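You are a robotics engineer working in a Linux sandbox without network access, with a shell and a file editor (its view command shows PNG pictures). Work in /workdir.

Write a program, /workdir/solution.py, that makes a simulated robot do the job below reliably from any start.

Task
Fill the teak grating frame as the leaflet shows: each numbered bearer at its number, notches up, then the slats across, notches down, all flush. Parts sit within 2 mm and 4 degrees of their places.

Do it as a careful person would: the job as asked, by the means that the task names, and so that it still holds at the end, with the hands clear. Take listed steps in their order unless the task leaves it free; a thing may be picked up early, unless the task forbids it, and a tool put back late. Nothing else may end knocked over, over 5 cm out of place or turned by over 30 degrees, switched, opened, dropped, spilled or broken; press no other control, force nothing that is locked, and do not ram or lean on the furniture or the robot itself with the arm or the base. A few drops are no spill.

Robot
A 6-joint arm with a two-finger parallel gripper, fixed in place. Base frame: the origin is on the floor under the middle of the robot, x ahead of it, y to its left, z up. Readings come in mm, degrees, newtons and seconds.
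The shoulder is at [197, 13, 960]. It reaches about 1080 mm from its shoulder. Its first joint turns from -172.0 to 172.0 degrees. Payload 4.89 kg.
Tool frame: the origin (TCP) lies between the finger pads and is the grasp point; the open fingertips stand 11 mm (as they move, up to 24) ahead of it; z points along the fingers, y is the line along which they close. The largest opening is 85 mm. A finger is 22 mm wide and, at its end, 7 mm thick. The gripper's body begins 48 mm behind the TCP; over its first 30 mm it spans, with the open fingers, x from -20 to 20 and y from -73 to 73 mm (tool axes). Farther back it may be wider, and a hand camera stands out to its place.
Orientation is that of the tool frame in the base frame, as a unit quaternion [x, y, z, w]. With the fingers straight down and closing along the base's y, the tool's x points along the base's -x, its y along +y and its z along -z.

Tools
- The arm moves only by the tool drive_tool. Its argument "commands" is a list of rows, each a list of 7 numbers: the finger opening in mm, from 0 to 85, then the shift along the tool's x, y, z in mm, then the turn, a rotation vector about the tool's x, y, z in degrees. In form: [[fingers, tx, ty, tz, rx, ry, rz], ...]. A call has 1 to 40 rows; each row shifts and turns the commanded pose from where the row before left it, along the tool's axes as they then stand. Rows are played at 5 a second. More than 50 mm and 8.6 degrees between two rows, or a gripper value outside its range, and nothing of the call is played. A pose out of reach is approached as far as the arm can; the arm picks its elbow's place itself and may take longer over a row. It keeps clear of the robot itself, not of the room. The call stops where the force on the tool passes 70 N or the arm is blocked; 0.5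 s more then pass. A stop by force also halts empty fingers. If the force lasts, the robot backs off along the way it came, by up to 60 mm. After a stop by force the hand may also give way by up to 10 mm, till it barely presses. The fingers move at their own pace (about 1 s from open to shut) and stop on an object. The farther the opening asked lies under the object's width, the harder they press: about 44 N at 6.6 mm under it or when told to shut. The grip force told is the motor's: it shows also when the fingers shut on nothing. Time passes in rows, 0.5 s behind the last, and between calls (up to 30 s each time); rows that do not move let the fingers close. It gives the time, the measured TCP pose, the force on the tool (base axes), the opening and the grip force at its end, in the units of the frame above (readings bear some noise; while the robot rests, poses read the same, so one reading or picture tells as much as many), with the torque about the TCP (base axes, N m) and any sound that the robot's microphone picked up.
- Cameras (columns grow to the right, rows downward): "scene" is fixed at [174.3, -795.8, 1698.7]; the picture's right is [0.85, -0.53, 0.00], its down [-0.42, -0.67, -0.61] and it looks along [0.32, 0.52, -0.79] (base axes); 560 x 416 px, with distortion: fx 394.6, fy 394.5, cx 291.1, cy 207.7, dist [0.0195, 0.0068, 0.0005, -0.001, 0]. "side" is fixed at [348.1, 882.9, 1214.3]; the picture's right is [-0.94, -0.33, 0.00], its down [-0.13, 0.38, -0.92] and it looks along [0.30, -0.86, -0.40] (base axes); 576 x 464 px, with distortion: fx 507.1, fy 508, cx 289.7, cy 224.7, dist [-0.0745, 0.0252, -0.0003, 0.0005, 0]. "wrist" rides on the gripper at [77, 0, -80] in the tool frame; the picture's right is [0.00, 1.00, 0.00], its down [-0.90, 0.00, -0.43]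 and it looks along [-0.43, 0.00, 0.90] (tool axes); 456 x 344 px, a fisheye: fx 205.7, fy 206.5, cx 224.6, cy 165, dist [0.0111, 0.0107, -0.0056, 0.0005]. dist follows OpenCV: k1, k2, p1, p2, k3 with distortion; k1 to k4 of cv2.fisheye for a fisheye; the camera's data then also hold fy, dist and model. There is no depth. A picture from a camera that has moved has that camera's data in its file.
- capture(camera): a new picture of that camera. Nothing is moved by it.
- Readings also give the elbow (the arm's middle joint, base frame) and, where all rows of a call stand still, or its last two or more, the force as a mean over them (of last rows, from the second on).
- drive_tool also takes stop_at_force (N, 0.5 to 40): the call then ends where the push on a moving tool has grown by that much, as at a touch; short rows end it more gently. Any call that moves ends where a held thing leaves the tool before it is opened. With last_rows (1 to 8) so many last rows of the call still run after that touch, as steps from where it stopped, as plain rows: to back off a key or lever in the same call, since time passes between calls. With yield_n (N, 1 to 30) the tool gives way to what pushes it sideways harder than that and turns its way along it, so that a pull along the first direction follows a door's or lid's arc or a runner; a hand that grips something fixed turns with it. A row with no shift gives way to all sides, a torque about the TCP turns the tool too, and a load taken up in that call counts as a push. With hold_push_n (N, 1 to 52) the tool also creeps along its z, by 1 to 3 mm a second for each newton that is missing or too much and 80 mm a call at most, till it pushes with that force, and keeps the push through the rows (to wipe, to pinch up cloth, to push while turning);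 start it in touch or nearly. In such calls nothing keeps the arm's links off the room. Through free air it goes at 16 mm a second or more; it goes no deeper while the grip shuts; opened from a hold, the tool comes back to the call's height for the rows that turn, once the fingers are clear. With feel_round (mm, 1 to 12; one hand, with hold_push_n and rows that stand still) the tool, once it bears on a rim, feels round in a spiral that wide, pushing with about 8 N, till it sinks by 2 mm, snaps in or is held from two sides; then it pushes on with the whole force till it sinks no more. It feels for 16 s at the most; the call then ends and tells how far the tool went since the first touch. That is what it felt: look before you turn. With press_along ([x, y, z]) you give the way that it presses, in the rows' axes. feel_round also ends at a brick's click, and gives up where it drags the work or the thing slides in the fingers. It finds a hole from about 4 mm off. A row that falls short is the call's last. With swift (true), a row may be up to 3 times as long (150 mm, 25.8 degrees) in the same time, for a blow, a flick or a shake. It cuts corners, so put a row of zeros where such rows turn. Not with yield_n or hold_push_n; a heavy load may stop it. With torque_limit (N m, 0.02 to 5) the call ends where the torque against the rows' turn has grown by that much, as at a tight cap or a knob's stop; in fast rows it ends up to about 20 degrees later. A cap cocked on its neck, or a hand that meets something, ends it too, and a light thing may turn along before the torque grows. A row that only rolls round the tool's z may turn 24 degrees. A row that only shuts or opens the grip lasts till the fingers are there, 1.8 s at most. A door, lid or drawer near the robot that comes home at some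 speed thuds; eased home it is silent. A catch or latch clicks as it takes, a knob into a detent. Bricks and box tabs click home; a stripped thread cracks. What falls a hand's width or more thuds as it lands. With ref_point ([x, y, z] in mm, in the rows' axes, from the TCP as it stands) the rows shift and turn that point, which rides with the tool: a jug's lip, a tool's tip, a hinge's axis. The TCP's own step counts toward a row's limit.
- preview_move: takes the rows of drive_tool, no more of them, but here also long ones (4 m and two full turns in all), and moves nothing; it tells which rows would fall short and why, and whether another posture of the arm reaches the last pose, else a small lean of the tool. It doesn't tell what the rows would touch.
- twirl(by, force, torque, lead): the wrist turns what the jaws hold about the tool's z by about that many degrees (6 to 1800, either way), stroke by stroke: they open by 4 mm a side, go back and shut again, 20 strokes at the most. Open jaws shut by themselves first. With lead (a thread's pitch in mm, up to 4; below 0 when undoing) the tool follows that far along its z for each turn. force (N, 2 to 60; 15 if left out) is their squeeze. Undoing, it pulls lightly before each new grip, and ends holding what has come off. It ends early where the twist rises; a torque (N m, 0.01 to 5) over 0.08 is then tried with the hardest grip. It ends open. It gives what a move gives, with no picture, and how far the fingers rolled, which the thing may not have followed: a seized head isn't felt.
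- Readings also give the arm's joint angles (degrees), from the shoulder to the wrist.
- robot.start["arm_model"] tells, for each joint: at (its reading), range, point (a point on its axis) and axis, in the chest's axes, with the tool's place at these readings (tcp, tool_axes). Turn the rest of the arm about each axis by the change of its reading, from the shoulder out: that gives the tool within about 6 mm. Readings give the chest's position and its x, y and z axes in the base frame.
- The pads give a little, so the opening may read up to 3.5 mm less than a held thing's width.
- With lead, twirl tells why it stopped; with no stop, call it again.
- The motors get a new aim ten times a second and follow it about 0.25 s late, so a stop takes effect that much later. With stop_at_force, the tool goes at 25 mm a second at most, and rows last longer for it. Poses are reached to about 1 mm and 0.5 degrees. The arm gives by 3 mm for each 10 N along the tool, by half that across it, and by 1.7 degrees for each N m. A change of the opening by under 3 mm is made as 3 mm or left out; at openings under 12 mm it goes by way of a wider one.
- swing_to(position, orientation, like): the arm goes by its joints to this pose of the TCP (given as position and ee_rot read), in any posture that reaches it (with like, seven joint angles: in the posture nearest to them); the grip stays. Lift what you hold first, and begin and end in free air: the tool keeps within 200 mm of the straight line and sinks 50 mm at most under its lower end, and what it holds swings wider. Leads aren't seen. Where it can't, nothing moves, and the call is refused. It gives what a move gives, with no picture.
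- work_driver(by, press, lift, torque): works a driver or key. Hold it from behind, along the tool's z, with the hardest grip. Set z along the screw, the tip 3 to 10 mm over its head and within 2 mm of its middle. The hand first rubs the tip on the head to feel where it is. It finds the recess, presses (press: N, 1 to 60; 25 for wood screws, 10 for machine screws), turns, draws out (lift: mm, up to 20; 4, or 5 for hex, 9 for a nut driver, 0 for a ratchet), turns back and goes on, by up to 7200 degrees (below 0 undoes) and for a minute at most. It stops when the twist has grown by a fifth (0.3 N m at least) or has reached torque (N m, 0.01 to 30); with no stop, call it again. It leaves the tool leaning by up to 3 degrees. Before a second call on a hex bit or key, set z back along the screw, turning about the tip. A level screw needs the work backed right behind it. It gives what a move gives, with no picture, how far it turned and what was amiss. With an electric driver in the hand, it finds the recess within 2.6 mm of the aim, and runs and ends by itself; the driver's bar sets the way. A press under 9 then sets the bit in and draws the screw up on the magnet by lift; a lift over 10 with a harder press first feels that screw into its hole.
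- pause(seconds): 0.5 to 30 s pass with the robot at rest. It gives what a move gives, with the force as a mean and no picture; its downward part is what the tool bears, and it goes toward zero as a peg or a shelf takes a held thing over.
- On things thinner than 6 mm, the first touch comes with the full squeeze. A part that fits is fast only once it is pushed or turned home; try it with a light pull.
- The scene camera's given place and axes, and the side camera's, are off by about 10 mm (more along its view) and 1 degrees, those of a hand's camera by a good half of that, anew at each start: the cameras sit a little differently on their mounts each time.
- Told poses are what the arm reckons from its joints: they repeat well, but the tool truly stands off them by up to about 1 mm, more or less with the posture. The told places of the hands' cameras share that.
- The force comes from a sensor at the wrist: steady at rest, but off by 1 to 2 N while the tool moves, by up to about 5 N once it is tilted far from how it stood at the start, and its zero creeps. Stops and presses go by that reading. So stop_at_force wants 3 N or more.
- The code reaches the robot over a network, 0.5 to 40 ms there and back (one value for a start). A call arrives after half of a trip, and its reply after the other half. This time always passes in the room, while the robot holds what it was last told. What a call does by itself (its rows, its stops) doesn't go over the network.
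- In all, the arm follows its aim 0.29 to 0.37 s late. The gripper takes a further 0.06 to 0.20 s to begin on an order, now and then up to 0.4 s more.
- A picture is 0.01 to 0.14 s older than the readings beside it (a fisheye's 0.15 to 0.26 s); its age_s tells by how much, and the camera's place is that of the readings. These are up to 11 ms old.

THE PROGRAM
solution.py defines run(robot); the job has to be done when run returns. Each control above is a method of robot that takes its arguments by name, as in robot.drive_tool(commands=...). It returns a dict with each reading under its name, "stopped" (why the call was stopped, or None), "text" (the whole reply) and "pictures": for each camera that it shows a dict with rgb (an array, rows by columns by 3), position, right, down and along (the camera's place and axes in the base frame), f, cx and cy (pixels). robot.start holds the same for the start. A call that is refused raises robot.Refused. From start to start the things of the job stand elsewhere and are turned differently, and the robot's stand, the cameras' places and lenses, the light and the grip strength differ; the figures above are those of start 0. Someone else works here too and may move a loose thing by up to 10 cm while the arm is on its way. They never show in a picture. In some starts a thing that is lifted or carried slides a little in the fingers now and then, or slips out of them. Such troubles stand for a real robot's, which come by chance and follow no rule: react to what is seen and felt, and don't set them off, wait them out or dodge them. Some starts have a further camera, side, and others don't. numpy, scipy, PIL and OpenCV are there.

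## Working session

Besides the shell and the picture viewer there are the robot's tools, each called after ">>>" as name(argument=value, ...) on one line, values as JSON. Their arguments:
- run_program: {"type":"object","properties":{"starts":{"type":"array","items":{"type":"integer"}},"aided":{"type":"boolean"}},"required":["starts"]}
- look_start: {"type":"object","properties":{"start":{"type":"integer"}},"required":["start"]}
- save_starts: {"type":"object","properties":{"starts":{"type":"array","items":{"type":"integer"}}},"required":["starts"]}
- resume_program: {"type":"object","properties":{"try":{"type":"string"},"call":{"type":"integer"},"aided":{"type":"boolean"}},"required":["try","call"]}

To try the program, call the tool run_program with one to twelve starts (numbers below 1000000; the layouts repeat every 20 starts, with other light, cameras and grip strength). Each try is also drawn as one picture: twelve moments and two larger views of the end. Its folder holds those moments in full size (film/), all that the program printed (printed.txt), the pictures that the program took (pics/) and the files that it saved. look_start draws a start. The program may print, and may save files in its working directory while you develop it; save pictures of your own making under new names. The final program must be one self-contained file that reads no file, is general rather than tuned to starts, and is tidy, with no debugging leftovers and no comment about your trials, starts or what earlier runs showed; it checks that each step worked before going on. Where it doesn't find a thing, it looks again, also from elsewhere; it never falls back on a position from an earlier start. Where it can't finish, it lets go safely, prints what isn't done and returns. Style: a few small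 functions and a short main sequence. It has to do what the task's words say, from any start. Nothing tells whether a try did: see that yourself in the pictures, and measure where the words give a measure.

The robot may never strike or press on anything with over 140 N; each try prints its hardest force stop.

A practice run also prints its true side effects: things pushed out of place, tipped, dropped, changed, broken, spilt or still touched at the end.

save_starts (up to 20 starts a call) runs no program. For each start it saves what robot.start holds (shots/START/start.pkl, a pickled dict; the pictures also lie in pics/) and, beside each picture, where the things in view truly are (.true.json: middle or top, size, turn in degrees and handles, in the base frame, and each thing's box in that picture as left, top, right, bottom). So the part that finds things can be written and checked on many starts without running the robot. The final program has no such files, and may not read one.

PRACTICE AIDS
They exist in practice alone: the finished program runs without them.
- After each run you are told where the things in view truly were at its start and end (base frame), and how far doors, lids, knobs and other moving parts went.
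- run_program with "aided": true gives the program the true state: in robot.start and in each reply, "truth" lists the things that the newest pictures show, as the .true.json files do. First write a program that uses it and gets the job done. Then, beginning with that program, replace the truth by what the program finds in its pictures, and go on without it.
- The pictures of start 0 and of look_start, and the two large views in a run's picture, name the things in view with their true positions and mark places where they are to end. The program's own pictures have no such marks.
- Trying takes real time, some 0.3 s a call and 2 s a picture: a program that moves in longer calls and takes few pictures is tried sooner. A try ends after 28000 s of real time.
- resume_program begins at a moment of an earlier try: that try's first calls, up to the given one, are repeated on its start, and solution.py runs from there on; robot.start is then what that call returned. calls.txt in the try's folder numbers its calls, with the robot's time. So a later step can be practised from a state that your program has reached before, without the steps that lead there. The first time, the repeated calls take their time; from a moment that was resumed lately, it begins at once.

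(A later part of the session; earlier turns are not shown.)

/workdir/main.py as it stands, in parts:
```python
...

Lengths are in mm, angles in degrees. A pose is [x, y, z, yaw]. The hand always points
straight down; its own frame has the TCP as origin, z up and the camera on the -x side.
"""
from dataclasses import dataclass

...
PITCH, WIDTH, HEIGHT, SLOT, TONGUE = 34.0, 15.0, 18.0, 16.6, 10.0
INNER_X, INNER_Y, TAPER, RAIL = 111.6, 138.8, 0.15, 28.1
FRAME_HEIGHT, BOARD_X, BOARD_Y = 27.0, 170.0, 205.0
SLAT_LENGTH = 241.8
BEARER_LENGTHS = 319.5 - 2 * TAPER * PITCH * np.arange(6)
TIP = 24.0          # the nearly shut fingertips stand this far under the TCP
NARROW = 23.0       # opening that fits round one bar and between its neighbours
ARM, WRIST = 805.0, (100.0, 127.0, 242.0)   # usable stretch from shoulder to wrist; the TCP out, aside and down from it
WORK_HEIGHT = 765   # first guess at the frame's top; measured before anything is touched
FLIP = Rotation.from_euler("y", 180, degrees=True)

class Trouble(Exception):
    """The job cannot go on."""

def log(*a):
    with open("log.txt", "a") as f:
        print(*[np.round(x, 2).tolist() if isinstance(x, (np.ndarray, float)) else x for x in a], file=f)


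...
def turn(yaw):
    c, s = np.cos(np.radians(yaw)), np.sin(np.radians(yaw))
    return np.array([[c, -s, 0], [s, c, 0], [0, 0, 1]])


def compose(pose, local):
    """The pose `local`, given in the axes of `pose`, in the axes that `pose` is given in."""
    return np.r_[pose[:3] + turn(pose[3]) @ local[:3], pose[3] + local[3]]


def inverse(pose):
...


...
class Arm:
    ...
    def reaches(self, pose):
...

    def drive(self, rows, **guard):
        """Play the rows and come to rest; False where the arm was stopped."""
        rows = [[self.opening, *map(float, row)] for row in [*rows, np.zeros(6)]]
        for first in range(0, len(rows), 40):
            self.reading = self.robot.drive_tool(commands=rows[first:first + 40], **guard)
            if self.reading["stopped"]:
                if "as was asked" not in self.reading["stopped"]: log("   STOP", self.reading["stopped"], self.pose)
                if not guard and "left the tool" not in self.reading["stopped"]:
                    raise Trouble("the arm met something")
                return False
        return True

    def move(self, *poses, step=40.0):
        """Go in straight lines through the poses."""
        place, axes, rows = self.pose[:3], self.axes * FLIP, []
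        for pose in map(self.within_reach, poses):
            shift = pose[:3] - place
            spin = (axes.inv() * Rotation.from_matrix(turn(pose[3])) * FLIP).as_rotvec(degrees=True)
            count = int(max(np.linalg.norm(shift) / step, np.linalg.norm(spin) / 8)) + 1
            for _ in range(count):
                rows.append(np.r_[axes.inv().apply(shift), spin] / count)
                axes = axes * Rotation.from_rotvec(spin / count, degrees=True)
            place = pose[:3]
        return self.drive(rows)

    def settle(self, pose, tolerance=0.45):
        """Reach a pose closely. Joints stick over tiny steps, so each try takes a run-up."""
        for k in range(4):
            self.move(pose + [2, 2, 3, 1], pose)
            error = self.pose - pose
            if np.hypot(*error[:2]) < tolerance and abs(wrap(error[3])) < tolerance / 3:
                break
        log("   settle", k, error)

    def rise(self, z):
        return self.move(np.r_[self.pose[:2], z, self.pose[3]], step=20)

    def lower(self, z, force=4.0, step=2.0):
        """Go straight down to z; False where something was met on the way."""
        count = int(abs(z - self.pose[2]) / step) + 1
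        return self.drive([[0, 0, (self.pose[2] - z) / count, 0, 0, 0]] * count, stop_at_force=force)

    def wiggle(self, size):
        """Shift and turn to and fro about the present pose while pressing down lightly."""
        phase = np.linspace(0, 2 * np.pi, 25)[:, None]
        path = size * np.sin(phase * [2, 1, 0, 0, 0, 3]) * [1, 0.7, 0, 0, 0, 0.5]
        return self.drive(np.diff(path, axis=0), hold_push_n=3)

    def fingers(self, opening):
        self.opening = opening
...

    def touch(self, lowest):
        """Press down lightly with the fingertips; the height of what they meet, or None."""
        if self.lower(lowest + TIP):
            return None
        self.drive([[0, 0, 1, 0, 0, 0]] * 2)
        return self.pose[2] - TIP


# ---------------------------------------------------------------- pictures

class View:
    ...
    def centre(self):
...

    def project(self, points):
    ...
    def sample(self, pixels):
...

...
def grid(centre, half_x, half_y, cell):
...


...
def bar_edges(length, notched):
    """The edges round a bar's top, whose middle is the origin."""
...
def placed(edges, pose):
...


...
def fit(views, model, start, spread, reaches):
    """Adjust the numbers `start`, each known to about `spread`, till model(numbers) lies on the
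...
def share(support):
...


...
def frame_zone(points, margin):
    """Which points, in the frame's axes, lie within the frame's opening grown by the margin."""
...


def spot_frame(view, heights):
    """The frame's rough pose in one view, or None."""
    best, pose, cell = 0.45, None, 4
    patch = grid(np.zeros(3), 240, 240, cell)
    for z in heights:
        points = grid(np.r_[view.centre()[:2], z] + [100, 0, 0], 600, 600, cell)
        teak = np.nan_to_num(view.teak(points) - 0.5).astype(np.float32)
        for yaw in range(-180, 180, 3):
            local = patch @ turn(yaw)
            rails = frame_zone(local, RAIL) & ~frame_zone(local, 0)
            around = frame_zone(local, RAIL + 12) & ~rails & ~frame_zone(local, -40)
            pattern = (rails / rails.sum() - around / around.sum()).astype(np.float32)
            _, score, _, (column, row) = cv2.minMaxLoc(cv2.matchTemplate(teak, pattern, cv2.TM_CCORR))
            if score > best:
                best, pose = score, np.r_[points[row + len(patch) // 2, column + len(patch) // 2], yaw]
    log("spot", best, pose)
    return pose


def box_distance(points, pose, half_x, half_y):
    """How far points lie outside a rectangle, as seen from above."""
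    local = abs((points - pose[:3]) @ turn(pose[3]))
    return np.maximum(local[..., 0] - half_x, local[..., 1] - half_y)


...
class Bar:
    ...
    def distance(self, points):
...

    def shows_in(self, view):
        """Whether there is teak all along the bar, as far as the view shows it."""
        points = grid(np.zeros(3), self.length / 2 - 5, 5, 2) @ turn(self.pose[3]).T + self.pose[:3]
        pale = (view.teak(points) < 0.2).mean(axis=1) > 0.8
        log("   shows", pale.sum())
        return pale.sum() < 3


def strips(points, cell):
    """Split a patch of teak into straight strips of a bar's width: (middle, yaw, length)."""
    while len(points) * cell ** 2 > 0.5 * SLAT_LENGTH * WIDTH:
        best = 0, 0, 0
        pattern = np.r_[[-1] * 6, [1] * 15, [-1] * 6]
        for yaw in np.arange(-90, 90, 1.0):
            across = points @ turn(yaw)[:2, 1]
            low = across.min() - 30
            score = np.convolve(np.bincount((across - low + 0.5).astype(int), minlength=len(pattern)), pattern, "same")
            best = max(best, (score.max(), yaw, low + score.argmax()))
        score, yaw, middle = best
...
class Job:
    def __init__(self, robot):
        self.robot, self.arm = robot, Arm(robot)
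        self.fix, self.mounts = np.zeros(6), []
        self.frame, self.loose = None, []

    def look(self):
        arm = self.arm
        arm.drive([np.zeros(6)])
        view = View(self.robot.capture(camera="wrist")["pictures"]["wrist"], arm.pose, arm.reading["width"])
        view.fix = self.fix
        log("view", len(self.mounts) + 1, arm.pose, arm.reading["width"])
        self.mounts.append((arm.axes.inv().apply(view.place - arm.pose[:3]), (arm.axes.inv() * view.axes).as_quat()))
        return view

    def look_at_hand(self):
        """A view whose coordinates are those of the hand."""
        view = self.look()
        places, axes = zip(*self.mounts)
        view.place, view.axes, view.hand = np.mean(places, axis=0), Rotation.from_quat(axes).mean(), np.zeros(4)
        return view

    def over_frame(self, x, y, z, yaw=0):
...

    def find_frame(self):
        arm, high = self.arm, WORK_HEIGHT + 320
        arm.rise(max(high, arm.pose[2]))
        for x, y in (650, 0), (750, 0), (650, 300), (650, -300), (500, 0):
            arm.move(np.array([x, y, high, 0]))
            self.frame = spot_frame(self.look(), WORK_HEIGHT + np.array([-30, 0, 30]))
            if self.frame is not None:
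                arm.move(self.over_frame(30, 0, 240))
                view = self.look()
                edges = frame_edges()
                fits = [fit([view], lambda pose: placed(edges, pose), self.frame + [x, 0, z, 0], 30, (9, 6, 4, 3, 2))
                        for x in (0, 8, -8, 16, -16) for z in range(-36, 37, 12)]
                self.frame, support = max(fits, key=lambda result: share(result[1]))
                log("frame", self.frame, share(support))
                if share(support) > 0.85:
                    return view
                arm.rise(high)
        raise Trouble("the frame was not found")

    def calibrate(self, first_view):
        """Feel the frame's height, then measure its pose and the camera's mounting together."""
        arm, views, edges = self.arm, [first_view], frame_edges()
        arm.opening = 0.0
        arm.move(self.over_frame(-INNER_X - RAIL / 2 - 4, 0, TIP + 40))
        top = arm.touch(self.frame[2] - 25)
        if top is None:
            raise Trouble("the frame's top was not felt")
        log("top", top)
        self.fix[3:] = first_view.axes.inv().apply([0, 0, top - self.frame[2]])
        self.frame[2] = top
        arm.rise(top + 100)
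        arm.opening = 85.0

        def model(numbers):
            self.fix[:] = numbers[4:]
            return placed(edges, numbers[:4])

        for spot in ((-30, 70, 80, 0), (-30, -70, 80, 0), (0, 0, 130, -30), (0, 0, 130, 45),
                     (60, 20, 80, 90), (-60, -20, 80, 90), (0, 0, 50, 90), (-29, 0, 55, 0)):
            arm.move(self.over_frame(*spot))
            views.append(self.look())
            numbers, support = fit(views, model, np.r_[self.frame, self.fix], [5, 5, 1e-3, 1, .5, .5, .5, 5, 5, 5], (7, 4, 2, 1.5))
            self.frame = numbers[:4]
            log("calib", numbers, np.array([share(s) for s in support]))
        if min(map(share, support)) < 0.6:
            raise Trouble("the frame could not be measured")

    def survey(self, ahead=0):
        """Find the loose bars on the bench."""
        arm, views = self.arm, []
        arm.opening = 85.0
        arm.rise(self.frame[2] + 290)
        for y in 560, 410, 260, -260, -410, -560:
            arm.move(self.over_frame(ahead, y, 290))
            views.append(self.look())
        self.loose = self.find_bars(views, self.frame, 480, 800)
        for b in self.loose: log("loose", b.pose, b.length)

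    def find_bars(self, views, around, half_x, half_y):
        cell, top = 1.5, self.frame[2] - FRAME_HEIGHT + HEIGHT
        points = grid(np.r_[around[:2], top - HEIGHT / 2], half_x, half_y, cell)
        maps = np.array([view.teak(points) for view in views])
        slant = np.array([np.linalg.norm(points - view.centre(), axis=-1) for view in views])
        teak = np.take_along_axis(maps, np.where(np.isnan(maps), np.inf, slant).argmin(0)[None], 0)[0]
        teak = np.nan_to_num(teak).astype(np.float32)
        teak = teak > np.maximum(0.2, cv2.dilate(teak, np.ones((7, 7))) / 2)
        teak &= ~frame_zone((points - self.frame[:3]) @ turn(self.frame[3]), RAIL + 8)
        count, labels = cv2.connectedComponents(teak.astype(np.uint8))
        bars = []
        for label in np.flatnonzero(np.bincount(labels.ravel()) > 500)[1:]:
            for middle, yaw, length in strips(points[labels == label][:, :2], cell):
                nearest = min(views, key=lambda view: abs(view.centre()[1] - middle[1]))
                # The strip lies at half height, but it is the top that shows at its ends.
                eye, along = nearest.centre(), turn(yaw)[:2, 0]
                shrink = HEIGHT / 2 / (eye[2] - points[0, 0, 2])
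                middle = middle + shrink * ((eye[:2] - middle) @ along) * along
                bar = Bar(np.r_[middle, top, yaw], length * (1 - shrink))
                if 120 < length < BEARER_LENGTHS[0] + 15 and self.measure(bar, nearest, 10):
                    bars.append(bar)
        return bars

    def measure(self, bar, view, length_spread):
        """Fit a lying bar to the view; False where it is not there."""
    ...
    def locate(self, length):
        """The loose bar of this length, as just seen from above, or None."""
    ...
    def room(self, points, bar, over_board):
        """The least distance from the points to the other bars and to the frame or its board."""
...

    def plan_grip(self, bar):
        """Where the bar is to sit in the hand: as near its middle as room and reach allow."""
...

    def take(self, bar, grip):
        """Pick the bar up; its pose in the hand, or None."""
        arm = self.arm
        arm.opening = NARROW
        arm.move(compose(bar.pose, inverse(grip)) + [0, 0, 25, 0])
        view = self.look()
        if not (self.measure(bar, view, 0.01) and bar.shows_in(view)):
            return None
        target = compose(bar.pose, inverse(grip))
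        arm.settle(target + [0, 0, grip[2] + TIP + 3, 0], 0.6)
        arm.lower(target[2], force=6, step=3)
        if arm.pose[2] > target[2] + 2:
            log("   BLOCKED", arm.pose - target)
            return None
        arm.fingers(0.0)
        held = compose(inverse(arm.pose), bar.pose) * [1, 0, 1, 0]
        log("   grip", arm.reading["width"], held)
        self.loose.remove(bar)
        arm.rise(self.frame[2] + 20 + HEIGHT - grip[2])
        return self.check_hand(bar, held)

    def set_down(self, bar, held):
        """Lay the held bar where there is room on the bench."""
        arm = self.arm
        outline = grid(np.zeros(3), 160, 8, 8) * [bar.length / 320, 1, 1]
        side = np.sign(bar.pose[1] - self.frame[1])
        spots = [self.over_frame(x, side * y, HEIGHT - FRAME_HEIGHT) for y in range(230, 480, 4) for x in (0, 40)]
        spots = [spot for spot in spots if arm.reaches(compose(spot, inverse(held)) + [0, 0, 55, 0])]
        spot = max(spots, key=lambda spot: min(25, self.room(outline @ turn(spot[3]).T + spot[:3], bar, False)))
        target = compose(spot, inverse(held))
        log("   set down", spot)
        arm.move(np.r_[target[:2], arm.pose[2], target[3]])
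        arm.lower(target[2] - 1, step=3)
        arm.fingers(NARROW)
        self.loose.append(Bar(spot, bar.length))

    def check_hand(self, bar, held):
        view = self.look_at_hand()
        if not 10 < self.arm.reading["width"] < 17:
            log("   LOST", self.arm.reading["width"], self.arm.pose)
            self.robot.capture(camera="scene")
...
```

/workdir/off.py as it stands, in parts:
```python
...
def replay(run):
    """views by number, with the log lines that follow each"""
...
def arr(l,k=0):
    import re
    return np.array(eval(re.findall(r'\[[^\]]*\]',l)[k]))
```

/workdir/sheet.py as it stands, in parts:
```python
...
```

View /workdir/v/a.png

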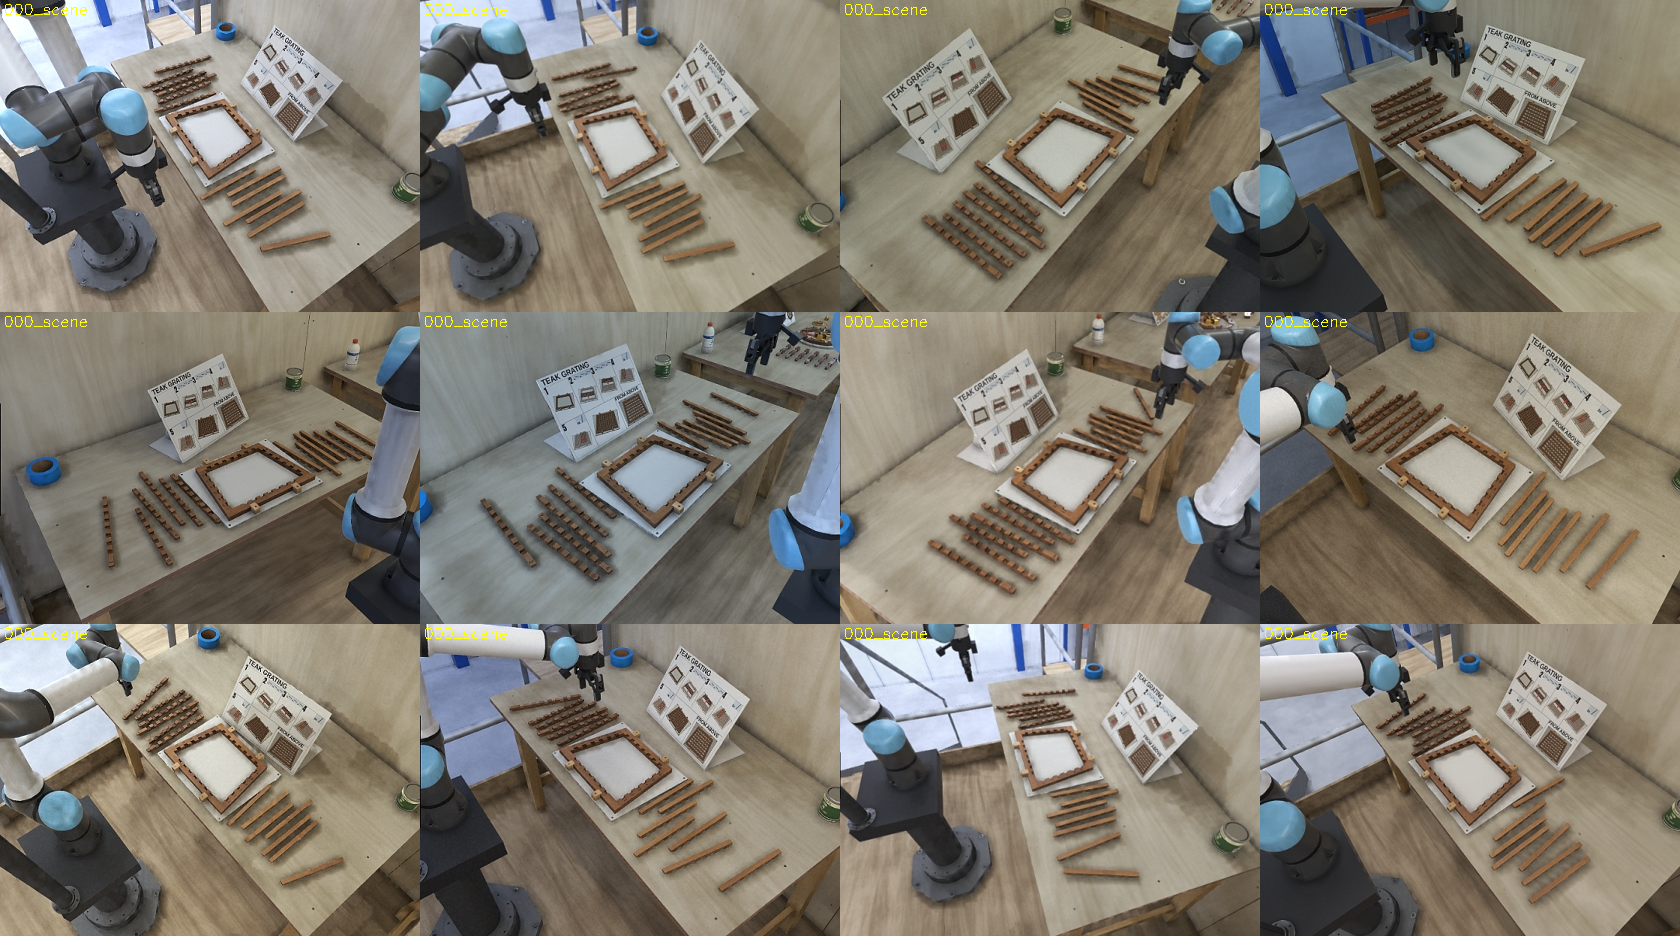

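```bash
cd /workdir; cat > t.py <<'E'
s=open('main_v3.py').read()
def sub(a,b,count=1):
    global s
    assert s.count(a)>=1,a
    s=s.replace(a,b,count)
def between(a,b,new):
    global s
    i=s.index(a); j=s.index(b,i) if b else len(s)
    s=s[:i]+new+s[j:]

sub('''Lengths are in mm, angles in degrees. A pose is [x, y, z, yaw]. The hand always points
straight down; its own frame has the TCP as origin, z up and the camera on the -x side.
"""
from dataclasses''','''Lengths are in mm, angles in degrees. A pose is [x, y, z, yaw]. The hand points straight
down; its own frame has the TCP as origin, z up and the camera on the -x side.
"""
from contextlib import suppress
from dataclasses''')
sub('''FLIP = Rot''','''LEAN = 40.0         # a bar stood on its edge at this angle goes over at a nudge
FLIP = Rot''')
sub('''def log(*a):''','''class Slipped(Exception):
    """The held bar has left the fingers."""


def log(*a):''')
between('    def drive(self','    def settle(','''    def drive(self, rows, **guard):
        """Play the rows and come to rest; False where the guard ended them."""
        rows = [[self.opening, *map(float, row)] for row in [*rows, np.zeros(6)]]
        for first in range(0, len(rows), 40):
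            self.reading = self.robot.drive_tool(commands=rows[first:first + 40], **guard)
            stopped = self.reading["stopped"]
            if stopped:
                if "as was asked" not in stopped: log("   STOP", stopped, self.pose)
                if "left the tool" in stopped:
                    raise Slipped
                if not guard:
                    raise Trouble("the arm was " + stopped)
                return False
        return True

    def move(self, *poses, step=40.0, lean=0.0):
        """Go in straight lines through the poses, leaning toward the hand's left by `lean`."""
        place, axes, rows = self.pose[:3], self.axes * FLIP, []
        for pose in map(self.within_reach, poses):
            shift = pose[:3] - place
            aim = Rotation.from_euler("xz", [-lean, pose[3]], degrees=True) * FLIP
            spin = (axes.inv() * aim).as_rotvec(degrees=True)
            count = int(max(np.linalg.norm(shift) / step, np.linalg.norm(spin) / (step / 5))) + 1
            for _ in range(count):
                rows.append(np.r_[axes.inv().apply(shift), spin] / count)
                axes = axes * Rotation.from_rotvec(spin / count, degrees=True)
            place = pose[:3]
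        self.drive(rows)

    def shift(self, way, step, **guard):
        """Go this way, given in the base's axes, without turning."""
        count = int(np.linalg.norm(way) / step) + 1
        return self.drive([np.r_[(self.axes * FLIP).inv().apply(way), 0, 0, 0] / count] * count, **guard)

''')
between('    def rise(self','    def wiggle(','''    def rise(self, z):
        self.move(np.r_[self.pose[:2], max(z, self.pose[2]), self.pose[3]], step=25)

    def lower(self, z, force=4.0, step=2.0):
        """Go straight down to z; False where something was met on the way."""
        return self.shift([0, 0, z - self.pose[2]], step, stop_at_force=force)

''')
sub("        return self.drive(np.diff(path","        self.drive(np.diff(path")
between('    def touch(self','# ---------------------------------------------------------------- pictures','''    def grip(self):
        """Shut the fingers; the width of what they hold."""
        self.fingers(0.0)
        return self.reading["width"]

    def release(self):
        self.fingers(min(85.0, self.reading["width"] + 5))

    def touch(self, above, lowest):
        """Press down lightly from there with the shut fingertips; the height of what they meet, or None."""
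        self.opening = 0.0
        self.rise(above[2] + TIP)
        self.move(above + [0, 0, TIP, 0])
        if self.lower(lowest + TIP):
            return None
        self.shift([0, 0, -2], 1.1)
        log("   touch", self.pose - [0, 0, TIP, 0], self.reading["force"])
        return self.pose[2] - TIP


''')
between('def spot_frame(','def box_distance(','''def best_match(picture, points, pattern, yaws):
    """Where pattern(points in its own axes) fits a map over the grid of points best: (score, pose)."""
    cell = points[0, 1, 1] - points[0, 0, 1]
    half = int(240 / cell)
    patch, best = grid(np.zeros(3), half * cell, half * cell, cell), (-np.inf, None)
    for yaw in yaws:
        scores = cv2.matchTemplate(picture.astype(np.float32), pattern(patch @ turn(yaw)).astype(np.float32), cv2.TM_CCORR)
        _, score, _, (column, row) = cv2.minMaxLoc(scores)
        if score > best[0]:
            best = score, np.r_[points[row + half, column + half], yaw]
    return best


def spot_frame(view, heights):
    """The frame's rough pose in one view, or None."""
    def pattern(local):
        rails = frame_zone(local, RAIL) & ~frame_zone(local, 0)
        around = frame_zone(local, RAIL + 12) & ~rails & ~frame_zone(local, -40)
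        return rails / rails.sum() - around / around.sum()

    grids = [grid(np.r_[view.centre()[:2], z] + [100, 0, 0], 600, 600, 4) for z in heights]
    score, pose = max((best_match(np.nan_to_num(view.teak(points) - 0.5), points, pattern, range(-180, 180, 3))
                       for points in grids), key=lambda match: match[0])
    log("spot", score, pose)
    return pose if score > 0.45 else None


''')
sub('''        return pale.sum() < 3
''','''        return pale.sum() < 3

    def roll_in(self, view, on_side):
        """To which side the lying bar has to be tipped: left (1), right (-1) or not at all (0)."""
        points = grid(np.zeros(3), 2.5 * PITCH, 4, 1)
        shade = np.log(np.maximum(view.sample(view.project(points @ turn(self.pose[3]).T + self.pose[:3])), 8))
        shade -= shade.mean(axis=0)
        ripple = abs(np.einsum("xyc,x->yc", shade, np.exp(2j * np.pi * points[:, 0, 0] / PITCH))).mean(axis=1) / len(points)
        log("   ripple", ripple * 100, on_side)
        if on_side:
            return 1 if (ripple[-2:].sum() > ripple[:2].sum()) != self.notched else -1
        return int((np.median(ripple) > 0.025) != self.notched)
''')
sub('''        self.frame, self.loose = None, []
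''','''        self.frame, self.held = None, None
        self.loose, self.empty, self.filled = [], [], []

    @property
    def bench(self):
        return self.frame[2] - FRAME_HEIGHT
''')
sub("arm.rise(max(high, arm.pose[2]))","arm.rise(high)")
sub('''        arm.opening = 0.0
        arm.move(self.over_frame(-INNER_X - RAIL / 2 - 4, 0, TIP + 40))
        top = arm.touch(self.frame[2] - 25)
''','''        top = arm.touch(self.over_frame(-INNER_X - RAIL / 2 - 4, 0, 40), self.frame[2] - 25)
''')
sub("cell, top = 1.5, self.frame[2] - FRAME_HEIGHT + HEIGHT","cell, top = 1.5, self.bench + HEIGHT")
sub("count, labels = cv2.connectedComponents(teak.astype(np.uint8))","labels = cv2.connectedComponents(teak.astype(np.uint8))[1]")
sub('''        arm.opening = 85.0
        above = compose(guess.pose, np.array([-10, 0, 170, 0]))
        arm.move(np.r_[arm.pose[2], arm.pose[3]], above)
''' if 0 else '''        arm = self.arm
        arm.opening = 85.0
        above = compose(guess.pose, np.array([-10, 0, 170, 0]))
        arm.move(np.r_[arm.pose[:2], max(above[2], arm.pose[2]), arm.pose[3]], above)
        view = self.look()
''','''        view = self.look_from(compose(guess.pose, np.array([-10, 0, 170, 0])))
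''')
sub('''    def look_at_hand(self):''','''    def look_from(self, pose):
        """Lift the empty hand, go to the pose with the fingers out of the way and look."""
        arm = self.arm
        arm.rise(self.frame[2] + TIP + 25)
        arm.opening = 85.0
        arm.move(np.r_[arm.pose[:2], max(pose[2], arm.pose[2]), arm.pose[3]], pose)
        return self.look()

    def look_at_hand(self):''')
sub('''        arm.rise(top + 100)
        arm.opening = 85.0
''','')
sub('''            arm.move(self.over_frame(*spot))
            views.append(self.look())
            numbers''','''            views.append(self.look_from(self.over_frame(*spot)))
            numbers''')
sub('''        arm, views = self.arm, []
        arm.opening = 85.0
        arm.rise(self.frame[2] + 290)
        for y in 560, 410, 260, -260, -410, -560:
            arm.move(self.over_frame(ahead, y, 290))
            views.append(self.look())
''','''        views = [self.look_from(self.over_frame(ahead, y, 290)) for y in (560, 410, 260, -260, -410, -560)]
''')
sub('''    def rise(self, z):
        self.move(np.r_[self.pose[:2], max(z, self.pose[2]), self.pose[3]], step=25)
''','''    def rise(self, z):
        if z > self.pose[2]:
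            self.move(np.r_[self.pose[:2], z, self.pose[3]], step=25)
''')
between('    def take(self',None,'''    def take(self, bar, grip):
        """Pick the bar up; False where it does not lie as it did."""
        arm = self.arm
        self.loose.remove(bar)
        arm.opening = NARROW
        arm.move(compose(bar.pose, inverse(grip)) + [0, 0, 25, 0])
        view = self.look()
        if not (self.measure(bar, view, 0.01) and bar.shows_in(view)):
            return False
        target = compose(bar.pose, inverse(grip))
        arm.settle(target + [0, 0, grip[2] + TIP + 3, 0], 0.6)
        arm.lower(target[2], force=6, step=3)
        if arm.pose[2] > target[2] + 2 or abs(arm.grip() - WIDTH) > 1.5:
            log("   BLOCKED", arm.pose - target, arm.reading["width"])
            arm.fingers(NARROW)
            return False
        self.held = Bar(compose(inverse(arm.pose), bar.pose) * [1, 0, 1, 0], bar.length)
        log("   grip", arm.reading["width"], self.held.pose)
        arm.rise(self.frame[2] + 20 + HEIGHT - grip[2])
        return True

    def free_spot(self, tip):
        """A pose of the hand from which the held bar can be laid, or tipped, on the bench."""
        outline = grid([0, 10 * tip, 0], self.held.length / 2 + 10, 40 if tip else 8, 8)
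        wrist = WRIST[2] * np.array([0, np.sin(np.radians(LEAN)) * tip, (np.cos(np.radians(LEAN)) - 1) * abs(tip), 0])
        side = 1 if self.held.notched else -1
        spots = [self.over_frame(0, y * way, HEIGHT - FRAME_HEIGHT) for way in (side, -side) for y in range(230, 600, 4)]
        hands = [(min(18, self.room(outline @ turn(spot[3]).T + spot[:3], None, False)), compose(spot, inverse(self.held.pose)))
                 for spot in spots]
        log("   spot", max(room for room, _ in hands))
        return max(hands, key=lambda hand: hand[0] - 100 * (not all(
            self.arm.reaches(compose(hand[1], way) + [0, 0, 85, 0]) for way in (0 * wrist, wrist))))[1]

    def set_down(self, tip=0):
        """Lay the held bar on the bench, tipping it over to its left (1) or right (-1) on the way."""
        arm = self.arm
        above = self.free_spot(tip)
        above[2] = arm.pose[2]
        log("   set down", above, tip)
        arm.move(above, step=CARRY)
        arm.move(arm.pose, step=CARRY, lean=LEAN * tip)
        arm.lower(self.bench + TIP, force=10)
        log("   laid", arm.pose, arm.reading["force"])
        arm.release()
        if tip:
            aside = turn(above[3])[:, 1] * tip
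            arm.shift(13 * aside + [0, 0, 1], 2)
            arm.shift(25 * aside + [0, 0, 35], 5)

    def check_hand(self):
        """Measure how the bar sits in the fingers now; it may have slid."""
        view = self.look_at_hand()
        if self.arm.reading["width"] < WIDTH - 5:
            log("   LOST", self.arm.reading["width"], self.arm.pose)
            raise Slipped
        shape = bar_edges(self.held.length, self.held.notched)
        slope = np.outer(shape[:, 0] / 100, [0, 0, 1, 0, 0, 0])
        numbers, support = fit([view], lambda numbers: placed(shape + numbers[4] * slope, numbers[:4]),
                               np.r_[self.held.pose, 0], [5, 3, 2, 3, 2], (5, 3, 2, 1.5))
        log("   hand", numbers, numbers[:4] - self.held.pose, share(support), self.arm.reading["width"])
        return numbers[:4]

    def insert(self, seat):
        """Carry the held bar to the seat and work it in; False where it is still in the hand."""
        arm = self.arm
        target, z = compose(seat.pose, inverse(self.held.pose)), arm.pose[2]
        arm.move(np.r_[self.frame[0], arm.pose[1], z, arm.pose[3]], np.r_[target[:2], z, target[3]], step=CARRY)
        for _ in range(2):
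            target = compose(seat.pose, inverse(self.check_hand()))
            arm.settle(target + [0, 0, HEIGHT + 6, 0])
            # Beside a slat the fingertips come down on the bearers before it is flush.
            goal = target[2] if seat.notched else self.frame[2] + TIP
            arm.lower(goal + 0.7, step=1.5)
            for size in 0, 1.2, 1.6, 2.0, 2.5:
                if size:
                    arm.wiggle(size)
                log("   insert", size, arm.pose - target, arm.pose[2] - goal, arm.reading["force"], arm.reading["moment"])
                if arm.pose[2] < goal + 1.7 + size / 2:
                    log("   in")
                    arm.release()
                    return True
            arm.rise(z)
        return False

    def note_if_flush(self, seat, top):
        """Count the seat as filled where the bar in it was felt flush with the frame."""
        flush = top is not None and abs(top - self.frame[2]) < 1.2
        log("   press", top and top - self.frame[2])
        if flush:
            self.empty.remove(seat)
            self.filled.append(seat)
        return flush

    def fit_bar(self, seat):
        """One go at a seat; False where the bar ended somewhere else and has to be looked for."""
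        wanted = self.locate(seat.length)
        if wanted is None:
            return False
        # Where the fingers have no room, a neighbour is laid aside first.
        for bar in sorted(self.loose, key=lambda bar: wanted.distance(bar.pose[:3]))[:3]:
            grip = self.plan_grip(bar)
            if grip is not None:
                break
        else:
            raise Trouble("a bar cannot be reached")
        if not self.take(bar, grip):
            return False
        if bar is wanted and handy(bar, grip[0]) and self.insert(seat):
            return self.note_if_flush(seat, self.arm.touch(seat.pose + [0, 0, 15, 0], self.frame[2] - 4))
        self.set_down()
        return False

    def spot_stray(self, view, guess):
        """The pose of a strip of teak near the guess that no known part accounts for, or None."""
        points, eye = grid(guess.pose, 480, 480, 1.5), view.centre()
        teak = view.teak(points)
        known = np.isnan(teak)
        for depth in np.linspace(0, HEIGHT, 4):
            def behind(top):
                return eye + (points - eye) * (top - depth - eye[2]) / (guess.pose[2] - eye[2])
            local = (behind(self.frame[2]) - self.frame[:3]) @ turn(self.frame[3])
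            known |= frame_zone(local, RAIL + 3) & ~frame_zone(local, -3)
            for bar in self.loose + self.filled:
                known |= bar.distance(behind(bar.pose[2])) < 3

        def pattern(local):
            along, across = abs(local[..., 0]) < guess.length / 2, abs(local[..., 1])
            strip, beside = along * np.clip(9.5 - across, 0, 2), along * (abs(across - 16) < 4)
            return np.dstack([strip / strip.sum(), -beside / beside.sum()])

        new = np.where(known, 0, teak)
        evidence = np.dstack([new - 0.4 * np.nan_to_num(1 - teak), new])
        score, pose = best_match(evidence, points, pattern, np.arange(-60, 120, 1.0))
        log("   stray", score, pose)
        return pose if score > 0.12 else None

    def track(self, length):
        """Find a stray bar, first near the hand, and look straight down on it: the bar and the view."""
        hand = np.r_[self.arm.pose[:2], self.frame[2], self.arm.pose[3]]
        for pose in [hand] + [self.over_frame(0, y, 0) for y in (0, 300, -300, 520, -520)]:
            for height in 240, 160, 120:
                view = self.look_from(pose + [0, 0, height, 0])
                pose = self.spot_stray(view, Bar(pose, length))
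                if pose is None:
                    break
            else:
                return Bar(pose, length), view
        raise Trouble("a bar was not found")

    def feel(self, place):
        return self.arm.touch(np.r_[place[:2], self.frame[2] + 40, place[3]], self.bench + 8)

    def grab(self, bar, place):
        """Take a stray bar by feel at this place; False where the fingers find no room."""
        arm = self.arm
        top = self.feel(place)
        if top is None:
            return False
        arm.rise(top + TIP + 8)
        arm.fingers(NARROW + 5)
        arm.lower(top + TIP - 7, force=6)
        log("   grab", top + TIP - arm.pose[2])
        if arm.pose[2] > top + TIP - 3 or not WIDTH - 3 < arm.grip() < HEIGHT + 5:
            arm.fingers(NARROW + 5)
            return False
        self.held = Bar(compose(inverse(arm.pose), np.r_[bar.pose[:2], top, bar.pose[3]]) * [1, 0, 1, 0], bar.length)
        arm.rise(self.frame[2] + TIP + 65)
        return True

    def retrieve(self, length):
        """One step with a bar that fell, was moved or was laid aside; True once it lies as it should."""
        bar, view = self.track(length)
        places = [compose(bar.pose, np.array([x * length, 0, 0, 0])) for x in (0, -0.15, 0.15, -0.3, 0.3, -0.44, 0.44)]
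        places = [place for place in places if self.arm.reaches(place + [0, 0, TIP + 40, 0])]
        top = self.feel(places[0]) if places else None
        if top is None:
            return False
        bar.pose[2], tip = top, 0
        ends = np.array([compose(bar.pose, np.array([x, 0, 0, 0]))[:3] for x in (-80, 80)])
        if any(seat.length == length and seat.distance(ends).max() < 0 and self.note_if_flush(seat, top) for seat in self.empty):
            return True
        if top < self.bench + HEIGHT + 1:
            tip = bar.roll_in(view, on_side=top < self.bench + (WIDTH + HEIGHT) / 2)
            if not tip:
                self.loose.append(bar)
                return True
        if any(self.grab(bar, place) for place in places):
            self.set_down(tip)
        return False

    def fill(self, seat):
        """Work on till the seat is filled."""
        in_order = True
        for attempt in range(16):
            if attempt: log("RETRY", in_order, self.arm.reading["time_s"])
            try:
                in_order = self.fit_bar(seat) if in_order else self.retrieve(seat.length)
            except Slipped:
                in_order = False
            if seat in self.filled:
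                return
        raise Trouble("a bar would not go in")

    def clear_hand(self):
        """Put down whatever is still held, where it is, and lift the hand away."""
        arm = self.arm
        if arm.opening == 0 and arm.reading["width"] > 5:
            with suppress(Slipped):
                arm.lower(arm.pose[2] - 120)
            arm.release()
        arm.rise(arm.pose[2] + 120)


def handy(bar, x):
    """Whether a bar whose middle lies so far ahead of the TCP can be seen and seated well."""
    return abs(x) < 60 if bar.notched else 5 < x < 70


def run(robot):
    job, seats = Job(robot), {}
    try:
        job.calibrate(job.find_frame())
        for i, length in enumerate(BEARER_LENGTHS):
            seats[f"bearer {i + 1}"] = Bar(job.over_frame(PITCH * (i - 2.5), 0, 0, 90), length)
        for i in range(7):
            seats[f"slat {i + 1}"] = Bar(job.over_frame(0, PITCH * (3 - i), 0), SLAT_LENGTH)
        job.empty = list(seats.values())
        job.survey()
        for name, seat in seats.items():
            log(name, job.arm.reading["time_s"])
            if seat in job.empty:
                job.fill(seat)
        view = job.look_from(job.over_frame(30, 0, 200))
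        job.filled = [seat for seat in job.filled if seat.shows_in(view)]
    except (Trouble, robot.Refused) as trouble:
        print("Stopped:", trouble)
        job.clear_hand()
    missing = [name for name, seat in seats.items() if seat not in job.filled]
    if missing or not seats:
        print("Not in the frame:", ", ".join(missing) or "all parts")
''')
sub("WORK_HEIGHT = 765","CARRY = 24.0        # step for each row with a bar in the hand\nWORK_HEIGHT = 765")
open('main.py','w').write(s)
E
python3 t.py && cat > t.py <<'E'
from off import *
import os,time,main
main.log=lambda *a: L.append(a)
for run in sorted(os.listdir('runs')):
    if not run.startswith('015'): continue
    n,V=replay(run); R={'b':[],'s':[]}
    for k,v in V.items():
        for l in v.lines:
            if l.startswith('   inspect'):
                g=arr(l); import re
                seen=[np.array(eval(x)) for x in re.findall(r'\[[^\]]*\]',l)[1:]]
                seen=[b for b in seen if np.hypot(*(b[:2]-g[:2]))<15]
                if not seen: continue
                b=Bar(seen[0][:4],seen[0][4]); L=[]
                b.roll_in(v,False); r=L[0][1]
                R['b' if b.notched else 's'].append(np.median(r))
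                if run=='015_start12' and k in(57,59): print(r)
    print(run,{k:np.round(x,1).tolist() for k,x in R.items()})
E
python3 t.py
```

```text
015_start10 {'b': [17.4, 14.7, 16.0, 15.1, 15.9, 16.5, 17.8], 's': [0.2, 0.4, 0.3, 0.5, 0.5, 0.2, 0.3]}
[14.83 12.9   9.28  5.14  2.07  0.88  0.62  0.51  0.46]
[16.05 14.62 10.87  6.15  2.5   0.89  0.56  0.41  0.25]
015_start12 {'b': [14.0, 15.0, 13.1, 13.8, 13.5, 14.0], 's': [0.3, 0.6, 0.5, 0.6, 2.1, 2.5, 3.0, 2.7, 4.2]}
015_start13 {'b': [18.5, 15.5, 17.4, 19.2, 16.5, 16.4], 's': [0.3, 0.6, 0.5, 0.4, 0.3, 0.5, 0.3]}
015_start14 {'b': [18.4, 18.4, 17.4, 17.5, 16.3, 19.4], 's': [16.3, 0.3, 0.5, 0.3, 0.6, 0.5, 0.4, 0.5, 0.4, 0.4, 0.5, 0.5, 0.4, 0.5]}
015_start15 {'b': [14.9, 12.3, 12.8, 13.5, 12.7, 12.6, 12.0], 's': [0.5, 0.7, 0.5, 0.6, 0.4, 0.5, 0.6]}
015_start16 {'b': [16.4, 16.3, 15.5, 15.0, 15.0, 14.1, 15.8], 's': [0.4, 0.6, 0.5, 0.3, 0.6, 0.5, 0.4, 0.4]}
015_start17 {'b': [14.2, 12.9, 14.7, 13.4, 13.6, 12.0, 12.6], 's': [11.8, 0.7, 0.8, 0.5, 0.7, 0.4, 0.7, 0.4]}
015_start18 {'b': [17.9, 14.8, 16.5, 15.8, 16.5, 16.6], 's': [0.2, 0.7, 0.3, 0.5, 0.6, 0.5, 0.4]}
```

```bash
cd /workdir; sed -i 's/np.median(ripple) > 0.025/np.median(ripple) > 0.05/' main.py; cp main.py solution.py; cat > st.py <<'E'
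import sys,glob,re,numpy as np
for f in sorted(sum([glob.glob(f'runs/{a}*/log.txt') for a in sys.argv[1:]],[])):
    out=[];hands=[];cal=''
    for l in open(f):
        if l.startswith(('bearer','slat')): out.append(' '+l[0]+l.split()[1]+':')
        elif l.startswith('   insert'):
            m=re.search(r'\] (-?[\d.]+) \[',l); z=float(m.group(1)); out.append(f'{z:.0f},')
        elif l.startswith('   in\n'): out.append('in')
        elif l.startswith('RETRY'): out.append('|f' if 'True' in l else '|r')
        elif 'BLOCKED' in l: out.append('BLK')
        elif 'set down' in l: out.append('DOWN' if l.split()[-1]=='0' else 'TIP')
        elif 'LOST' in l: out.append('LOST')
        elif 'STOP' in l: out.append('STOP')
        elif 'DROP' in l: out.append('DROP')
        elif l.startswith('   grab'): out.append('g%.0f'%float(l.split()[1]))
        elif l.startswith('   press'):
            t=l.split()[1]
            if t=='None' or abs(float(t))>0.6: out.append(f'(top {t})')
        elif l.startswith('   hand'):
            d=eval(re.findall(r'\[[^\]]*\]',l)[1]); hands.append(d)
            if abs(d[2])>1.5 or abs(d[0])>1.5: out.append('{x%.1f z%.1f}'%(d[0],d[2]))
        elif l.startswith('calib'): cal=l[6:l.index(']')+1]
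    h=np.array(hands) if hands else np.zeros((1,4))
    print(f.split('/')[1],''.join(out),'| hand',h.mean(0).round(2),h.std(0).round(2))
E
```

```text
(no output)
```

>>> run_program(starts=[12,10,17])

```text
start 12: the program crashed; ended at 112 s after 78 calls; force stops 0; side effects: none; picture: runs/016_start12/film.png
truly, at the start (base frame, mm): grating bearer middle [601.0, 271.0, 749.0], turned -1.0 degrees; grating bearer middle [684.0, 478.0, 749.0], turned -165.0 degrees; grating bearer middle [598.0, 185.0, 749.0], turned 7.0 degrees; grating bearer middle [593.0, 316.0, 749.0], turned -4.0 degrees; grating bearer middle [602.0, 233.0, 749.0], turned 0.0 degrees; grating bearer middle [592.0, 375.0, 749.0], turned 0.0 degrees; grating slat middle [565.0, -282.0, 749.0], turned -7.0 degrees; grating slat middle [610.0, -338.0, 749.0], turned 0.0 degrees; grating slat middle [599.0, -373.0, 749.0], turned -1.0 degrees; grating slat middle [608.0, -408.0, 749.0], turned -1.0 degrees; grating slat middle [608.0, -450.0, 749.0], turned 0.0 degrees; grating slat middle [661.0, -499.0, 749.0], turned 8.0 degrees; grating slat middle [596.0, -597.0, 749.0], turned -11.0 degrees
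truly, at the end (base frame, mm): grating bearer middle [512.0, -30.0, 767.0], turned 90.0 degrees; grating bearer middle [684.0, 478.0, 749.0], turned -165.0 degrees; grating bearer middle [598.0, 185.0, 749.0], turned 7.0 degrees; grating bearer middle [593.0, 316.0, 749.0], turned -4.0 degrees; grating bearer middle [602.0, 233.0, 749.0], turned 0.0 degrees; grating bearer middle [592.0, 375.0, 749.0], turned 0.0 degrees; grating slat middle [565.0, -282.0, 749.0], turned -7.0 degrees; grating slat middle [610.0, -338.0, 749.0], turned 0.0 degrees; grating slat middle [599.0, -373.0, 749.0], turned -1.0 degrees; grating slat middle [608.0, -408.0, 749.0], turned -1.0 degrees; grating slat middle [608.0, -450.0, 749.0], turned 0.0 degrees; grating slat middle [661.0, -499.0, 749.0], turned 8.0 degrees; grating slat middle [596.0, -597.0, 749.0], turned -11.0 degrees
Traceback (most recent call last):
  File "solution.py", line 839, in run
    job.fill(seat)
    ~~~~~~~~^^^^^^
  File "solution.py", line 804, in fill
    in_order = self.fit_bar(seat) if in_order else self.retrieve(seat.length)
                                                   ~~~~~~~~~~~~~^^^^^^^^^^^^^
  File "solution.py", line 779, in retrieve
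    bar, view = self.track(length)
                ~~~~~~~~~~^^^^^^^^
  File "solution.py", line 750, in track
    pose = self.spot_stray(view, Bar(pose, length))
  File "solution.py", line 740, in spot_stray
    score, pose = best_match(evidence, points, pattern, np.arange(-60, 120, 1.0))
                  ~~~~~~~~~~^^^^^^^^^^^^^^^^^^^^^^^^^^^^^^^^^^^^^^^^^^^^^^^^^^^^^
  File "solution.py", line 351, in best_match
    scores = cv2.matchTemplate(picture.astype(np.float32), pattern(patch @ turn(yaw)).astype(np.float32), cv2.TM_CCORR)
                                                           ~~~~~~~^^^^^^^^^^^^^^^^^^^
  File "solution.py", line 736, in pattern
    return np.dstack([strip / strip.sum(), -beside / beside.sum()])
                                           ^^^^^^^
TypeError: The numpy boolean negative, the `-` operator, is not supported, use the `~` operator or the logical_not function instead.

start 10: the program crashed; ended at 107 s after 77 calls; force stops 0; side effects: none; picture: runs/016_start10/film.png
truly, at the start (base frame, mm): grating bearer middle [660.0, 333.0, 749.0], turned -1.0 degrees; grating bearer middle [769.0, 487.0, 749.0], turned -9.0 degrees; grating bearer middle [688.0, 239.0, 749.0], turned 4.0 degrees; grating bearer middle [648.0, 369.0, 749.0], turned -1.0 degrees; grating bearer middle [692.0, 288.0, 749.0], turned -1.0 degrees; grating bearer middle [592.0, 423.0, 749.0], turned -1.0 degrees; grating slat middle [697.0, -237.0, 749.0], turned -3.0 degrees; grating slat middle [723.0, -285.0, 749.0], turned 1.0 degrees; grating slat middle [657.0, -320.0, 749.0], turned 0.0 degrees; grating slat middle [676.0, -363.0, 749.0], turned 2.0 degrees; grating slat middle [658.0, -400.0, 749.0], turned 0.0 degrees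; grating slat middle [646.0, -477.0, 749.0], turned 6.0 degrees; grating slat middle [647.0, -575.0, 749.0], turned 160.0 degrees
truly, at the end (base frame, mm): grating bearer middle [568.0, 0.0, 763.0], turned 90.0 degrees; grating bearer middle [769.0, 487.0, 749.0], turned -9.0 degrees; grating bearer middle [688.0, 239.0, 749.0], turned 4.0 degrees; grating bearer middle [648.0, 369.0, 749.0], turned -1.0 degrees; grating bearer middle [692.0, 288.0, 749.0], turned -1.0 degrees; grating bearer middle [592.0, 423.0, 749.0], turned -1.0 degrees; grating slat middle [697.0, -237.0, 749.0], turned -3.0 degrees; grating slat middle [723.0, -285.0, 749.0], turned 1.0 degrees; grating slat middle [657.0, -320.0, 749.0], turned 0.0 degrees; grating slat middle [676.0, -363.0, 749.0], turned 2.0 degrees; grating slat middle [658.0, -400.0, 749.0], turned 0.0 degrees; grating slat middle [646.0, -477.0, 749.0], turned 6.0 degrees; grating slat middle [647.0, -575.0, 749.0], turned 160.0 degrees
Traceback (most recent call last):
  File "solution.py", line 839, in run
    job.fill(seat)
    ~~~~~~~~^^^^^^
  File "solution.py", line 804, in fill
    in_order = self.fit_bar(seat) if in_order else self.retrieve(seat.length)
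                                                   ~~~~~~~~~~~~~^^^^^^^^^^^^^
  File "solution.py", line 779, in retrieve
    bar, view = self.track(length)
                ~~~~~~~~~~^^^^^^^^
  File "solution.py", line 750, in track
    pose = self.spot_stray(view, Bar(pose, length))
  File "solution.py", line 740, in spot_stray
    score, pose = best_match(evidence, points, pattern, np.arange(-60, 120, 1.0))
                  ~~~~~~~~~~^^^^^^^^^^^^^^^^^^^^^^^^^^^^^^^^^^^^^^^^^^^^^^^^^^^^^
  File "solution.py", line 351, in best_match
    scores = cv2.matchTemplate(picture.astype(np.float32), pattern(patch @ turn(yaw)).astype(np.float32), cv2.TM_CCORR)
                                                           ~~~~~~~^^^^^^^^^^^^^^^^^^^
  File "solution.py", line 736, in pattern
    return np.dstack([strip / strip.sum(), -beside / beside.sum()])
                                           ^^^^^^^
TypeError: The numpy boolean negative, the `-` operator, is not supported, use the `~` operator or the logical_not function instead.

start 17: the program crashed; ended at 115 s after 82 calls; force stops 0; side effects: none; picture: runs/016_start17/film.png
truly, at the start (base frame, mm): grating bearer middle [619.0, 279.0, 749.0], turned -1.0 degrees; grating bearer middle [641.0, 411.0, 749.0], turned -2.0 degrees; grating bearer middle [655.0, 186.0, 749.0], turned 1.0 degrees; grating bearer middle [647.0, 322.0, 749.0], turned -4.0 degrees; grating bearer middle [603.0, 234.0, 749.0], turned -1.0 degrees; grating bearer middle [645.0, 371.0, 749.0], turned -1.0 degrees; grating slat middle [687.0, -272.0, 749.0], turned -2.0 degrees; grating slat middle [616.0, -329.0, 749.0], turned -3.0 degrees; grating slat middle [647.0, -370.0, 749.0], turned 1.0 degrees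; grating slat middle [655.0, -413.0, 749.0], turned 3.0 degrees; grating slat middle [658.0, -450.0, 749.0], turned 0.0 degrees; grating slat middle [655.0, -483.0, 749.0], turned -1.0 degrees; grating slat middle [621.0, -622.0, 749.0], turned 117.0 degrees; leaflet middle [971.0, 75.0, 873.0], turned -99.0 degrees
truly, at the end (base frame, mm): grating bearer middle [567.0, -32.0, 767.0], turned 90.0 degrees; grating bearer middle [641.0, 411.0, 749.0], turned -2.0 degrees; grating bearer middle [655.0, 186.0, 749.0], turned 1.0 degrees; grating bearer middle [647.0, 322.0, 749.0], turned -4.0 degrees; grating bearer middle [603.0, 234.0, 749.0], turned -1.0 degrees; grating bearer middle [645.0, 371.0, 749.0], turned -1.0 degrees; grating slat middle [687.0, -272.0, 749.0], turned -2.0 degrees; grating slat middle [616.0, -329.0, 749.0], turned -3.0 degrees; grating slat middle [647.0, -370.0, 749.0], turned 1.0 degrees; grating slat middle [655.0, -413.0, 749.0], turned 3.0 degrees; grating slat middle [658.0, -450.0, 749.0], turned 0.0 degrees; grating slat middle [655.0, -483.0, 749.0], turned -1.0 degrees; grating slat middle [621.0, -622.0, 749.0], turned 117.0 degrees
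Traceback (most recent call last):
  File "solution.py", line 839, in run
    job.fill(seat)
    ~~~~~~~~^^^^^^
  File "solution.py", line 804, in fill
    in_order = self.fit_bar(seat) if in_order else self.retrieve(seat.length)
                                                   ~~~~~~~~~~~~~^^^^^^^^^^^^^
  File "solution.py", line 779, in retrieve
    bar, view = self.track(length)
                ~~~~~~~~~~^^^^^^^^
  File "solution.py", line 750, in track
    pose = self.spot_stray(view, Bar(pose, length))
  File "solution.py", line 740, in spot_stray
    score, pose = best_match(evidence, points, pattern, np.arange(-60, 120, 1.0))
                  ~~~~~~~~~~^^^^^^^^^^^^^^^^^^^^^^^^^^^^^^^^^^^^^^^^^^^^^^^^^^^^^
  File "solution.py", line 351, in best_match
    scores = cv2.matchTemplate(picture.astype(np.float32), pattern(patch @ turn(yaw)).astype(np.float32), cv2.TM_CCORR)
                                                           ~~~~~~~^^^^^^^^^^^^^^^^^^^
  File "solution.py", line 736, in pattern
    return np.dstack([strip / strip.sum(), -beside / beside.sum()])
                                           ^^^^^^^
TypeError: The numpy boolean negative, the `-` operator, is not supported, use the `~` operator or the logical_not function instead.
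```

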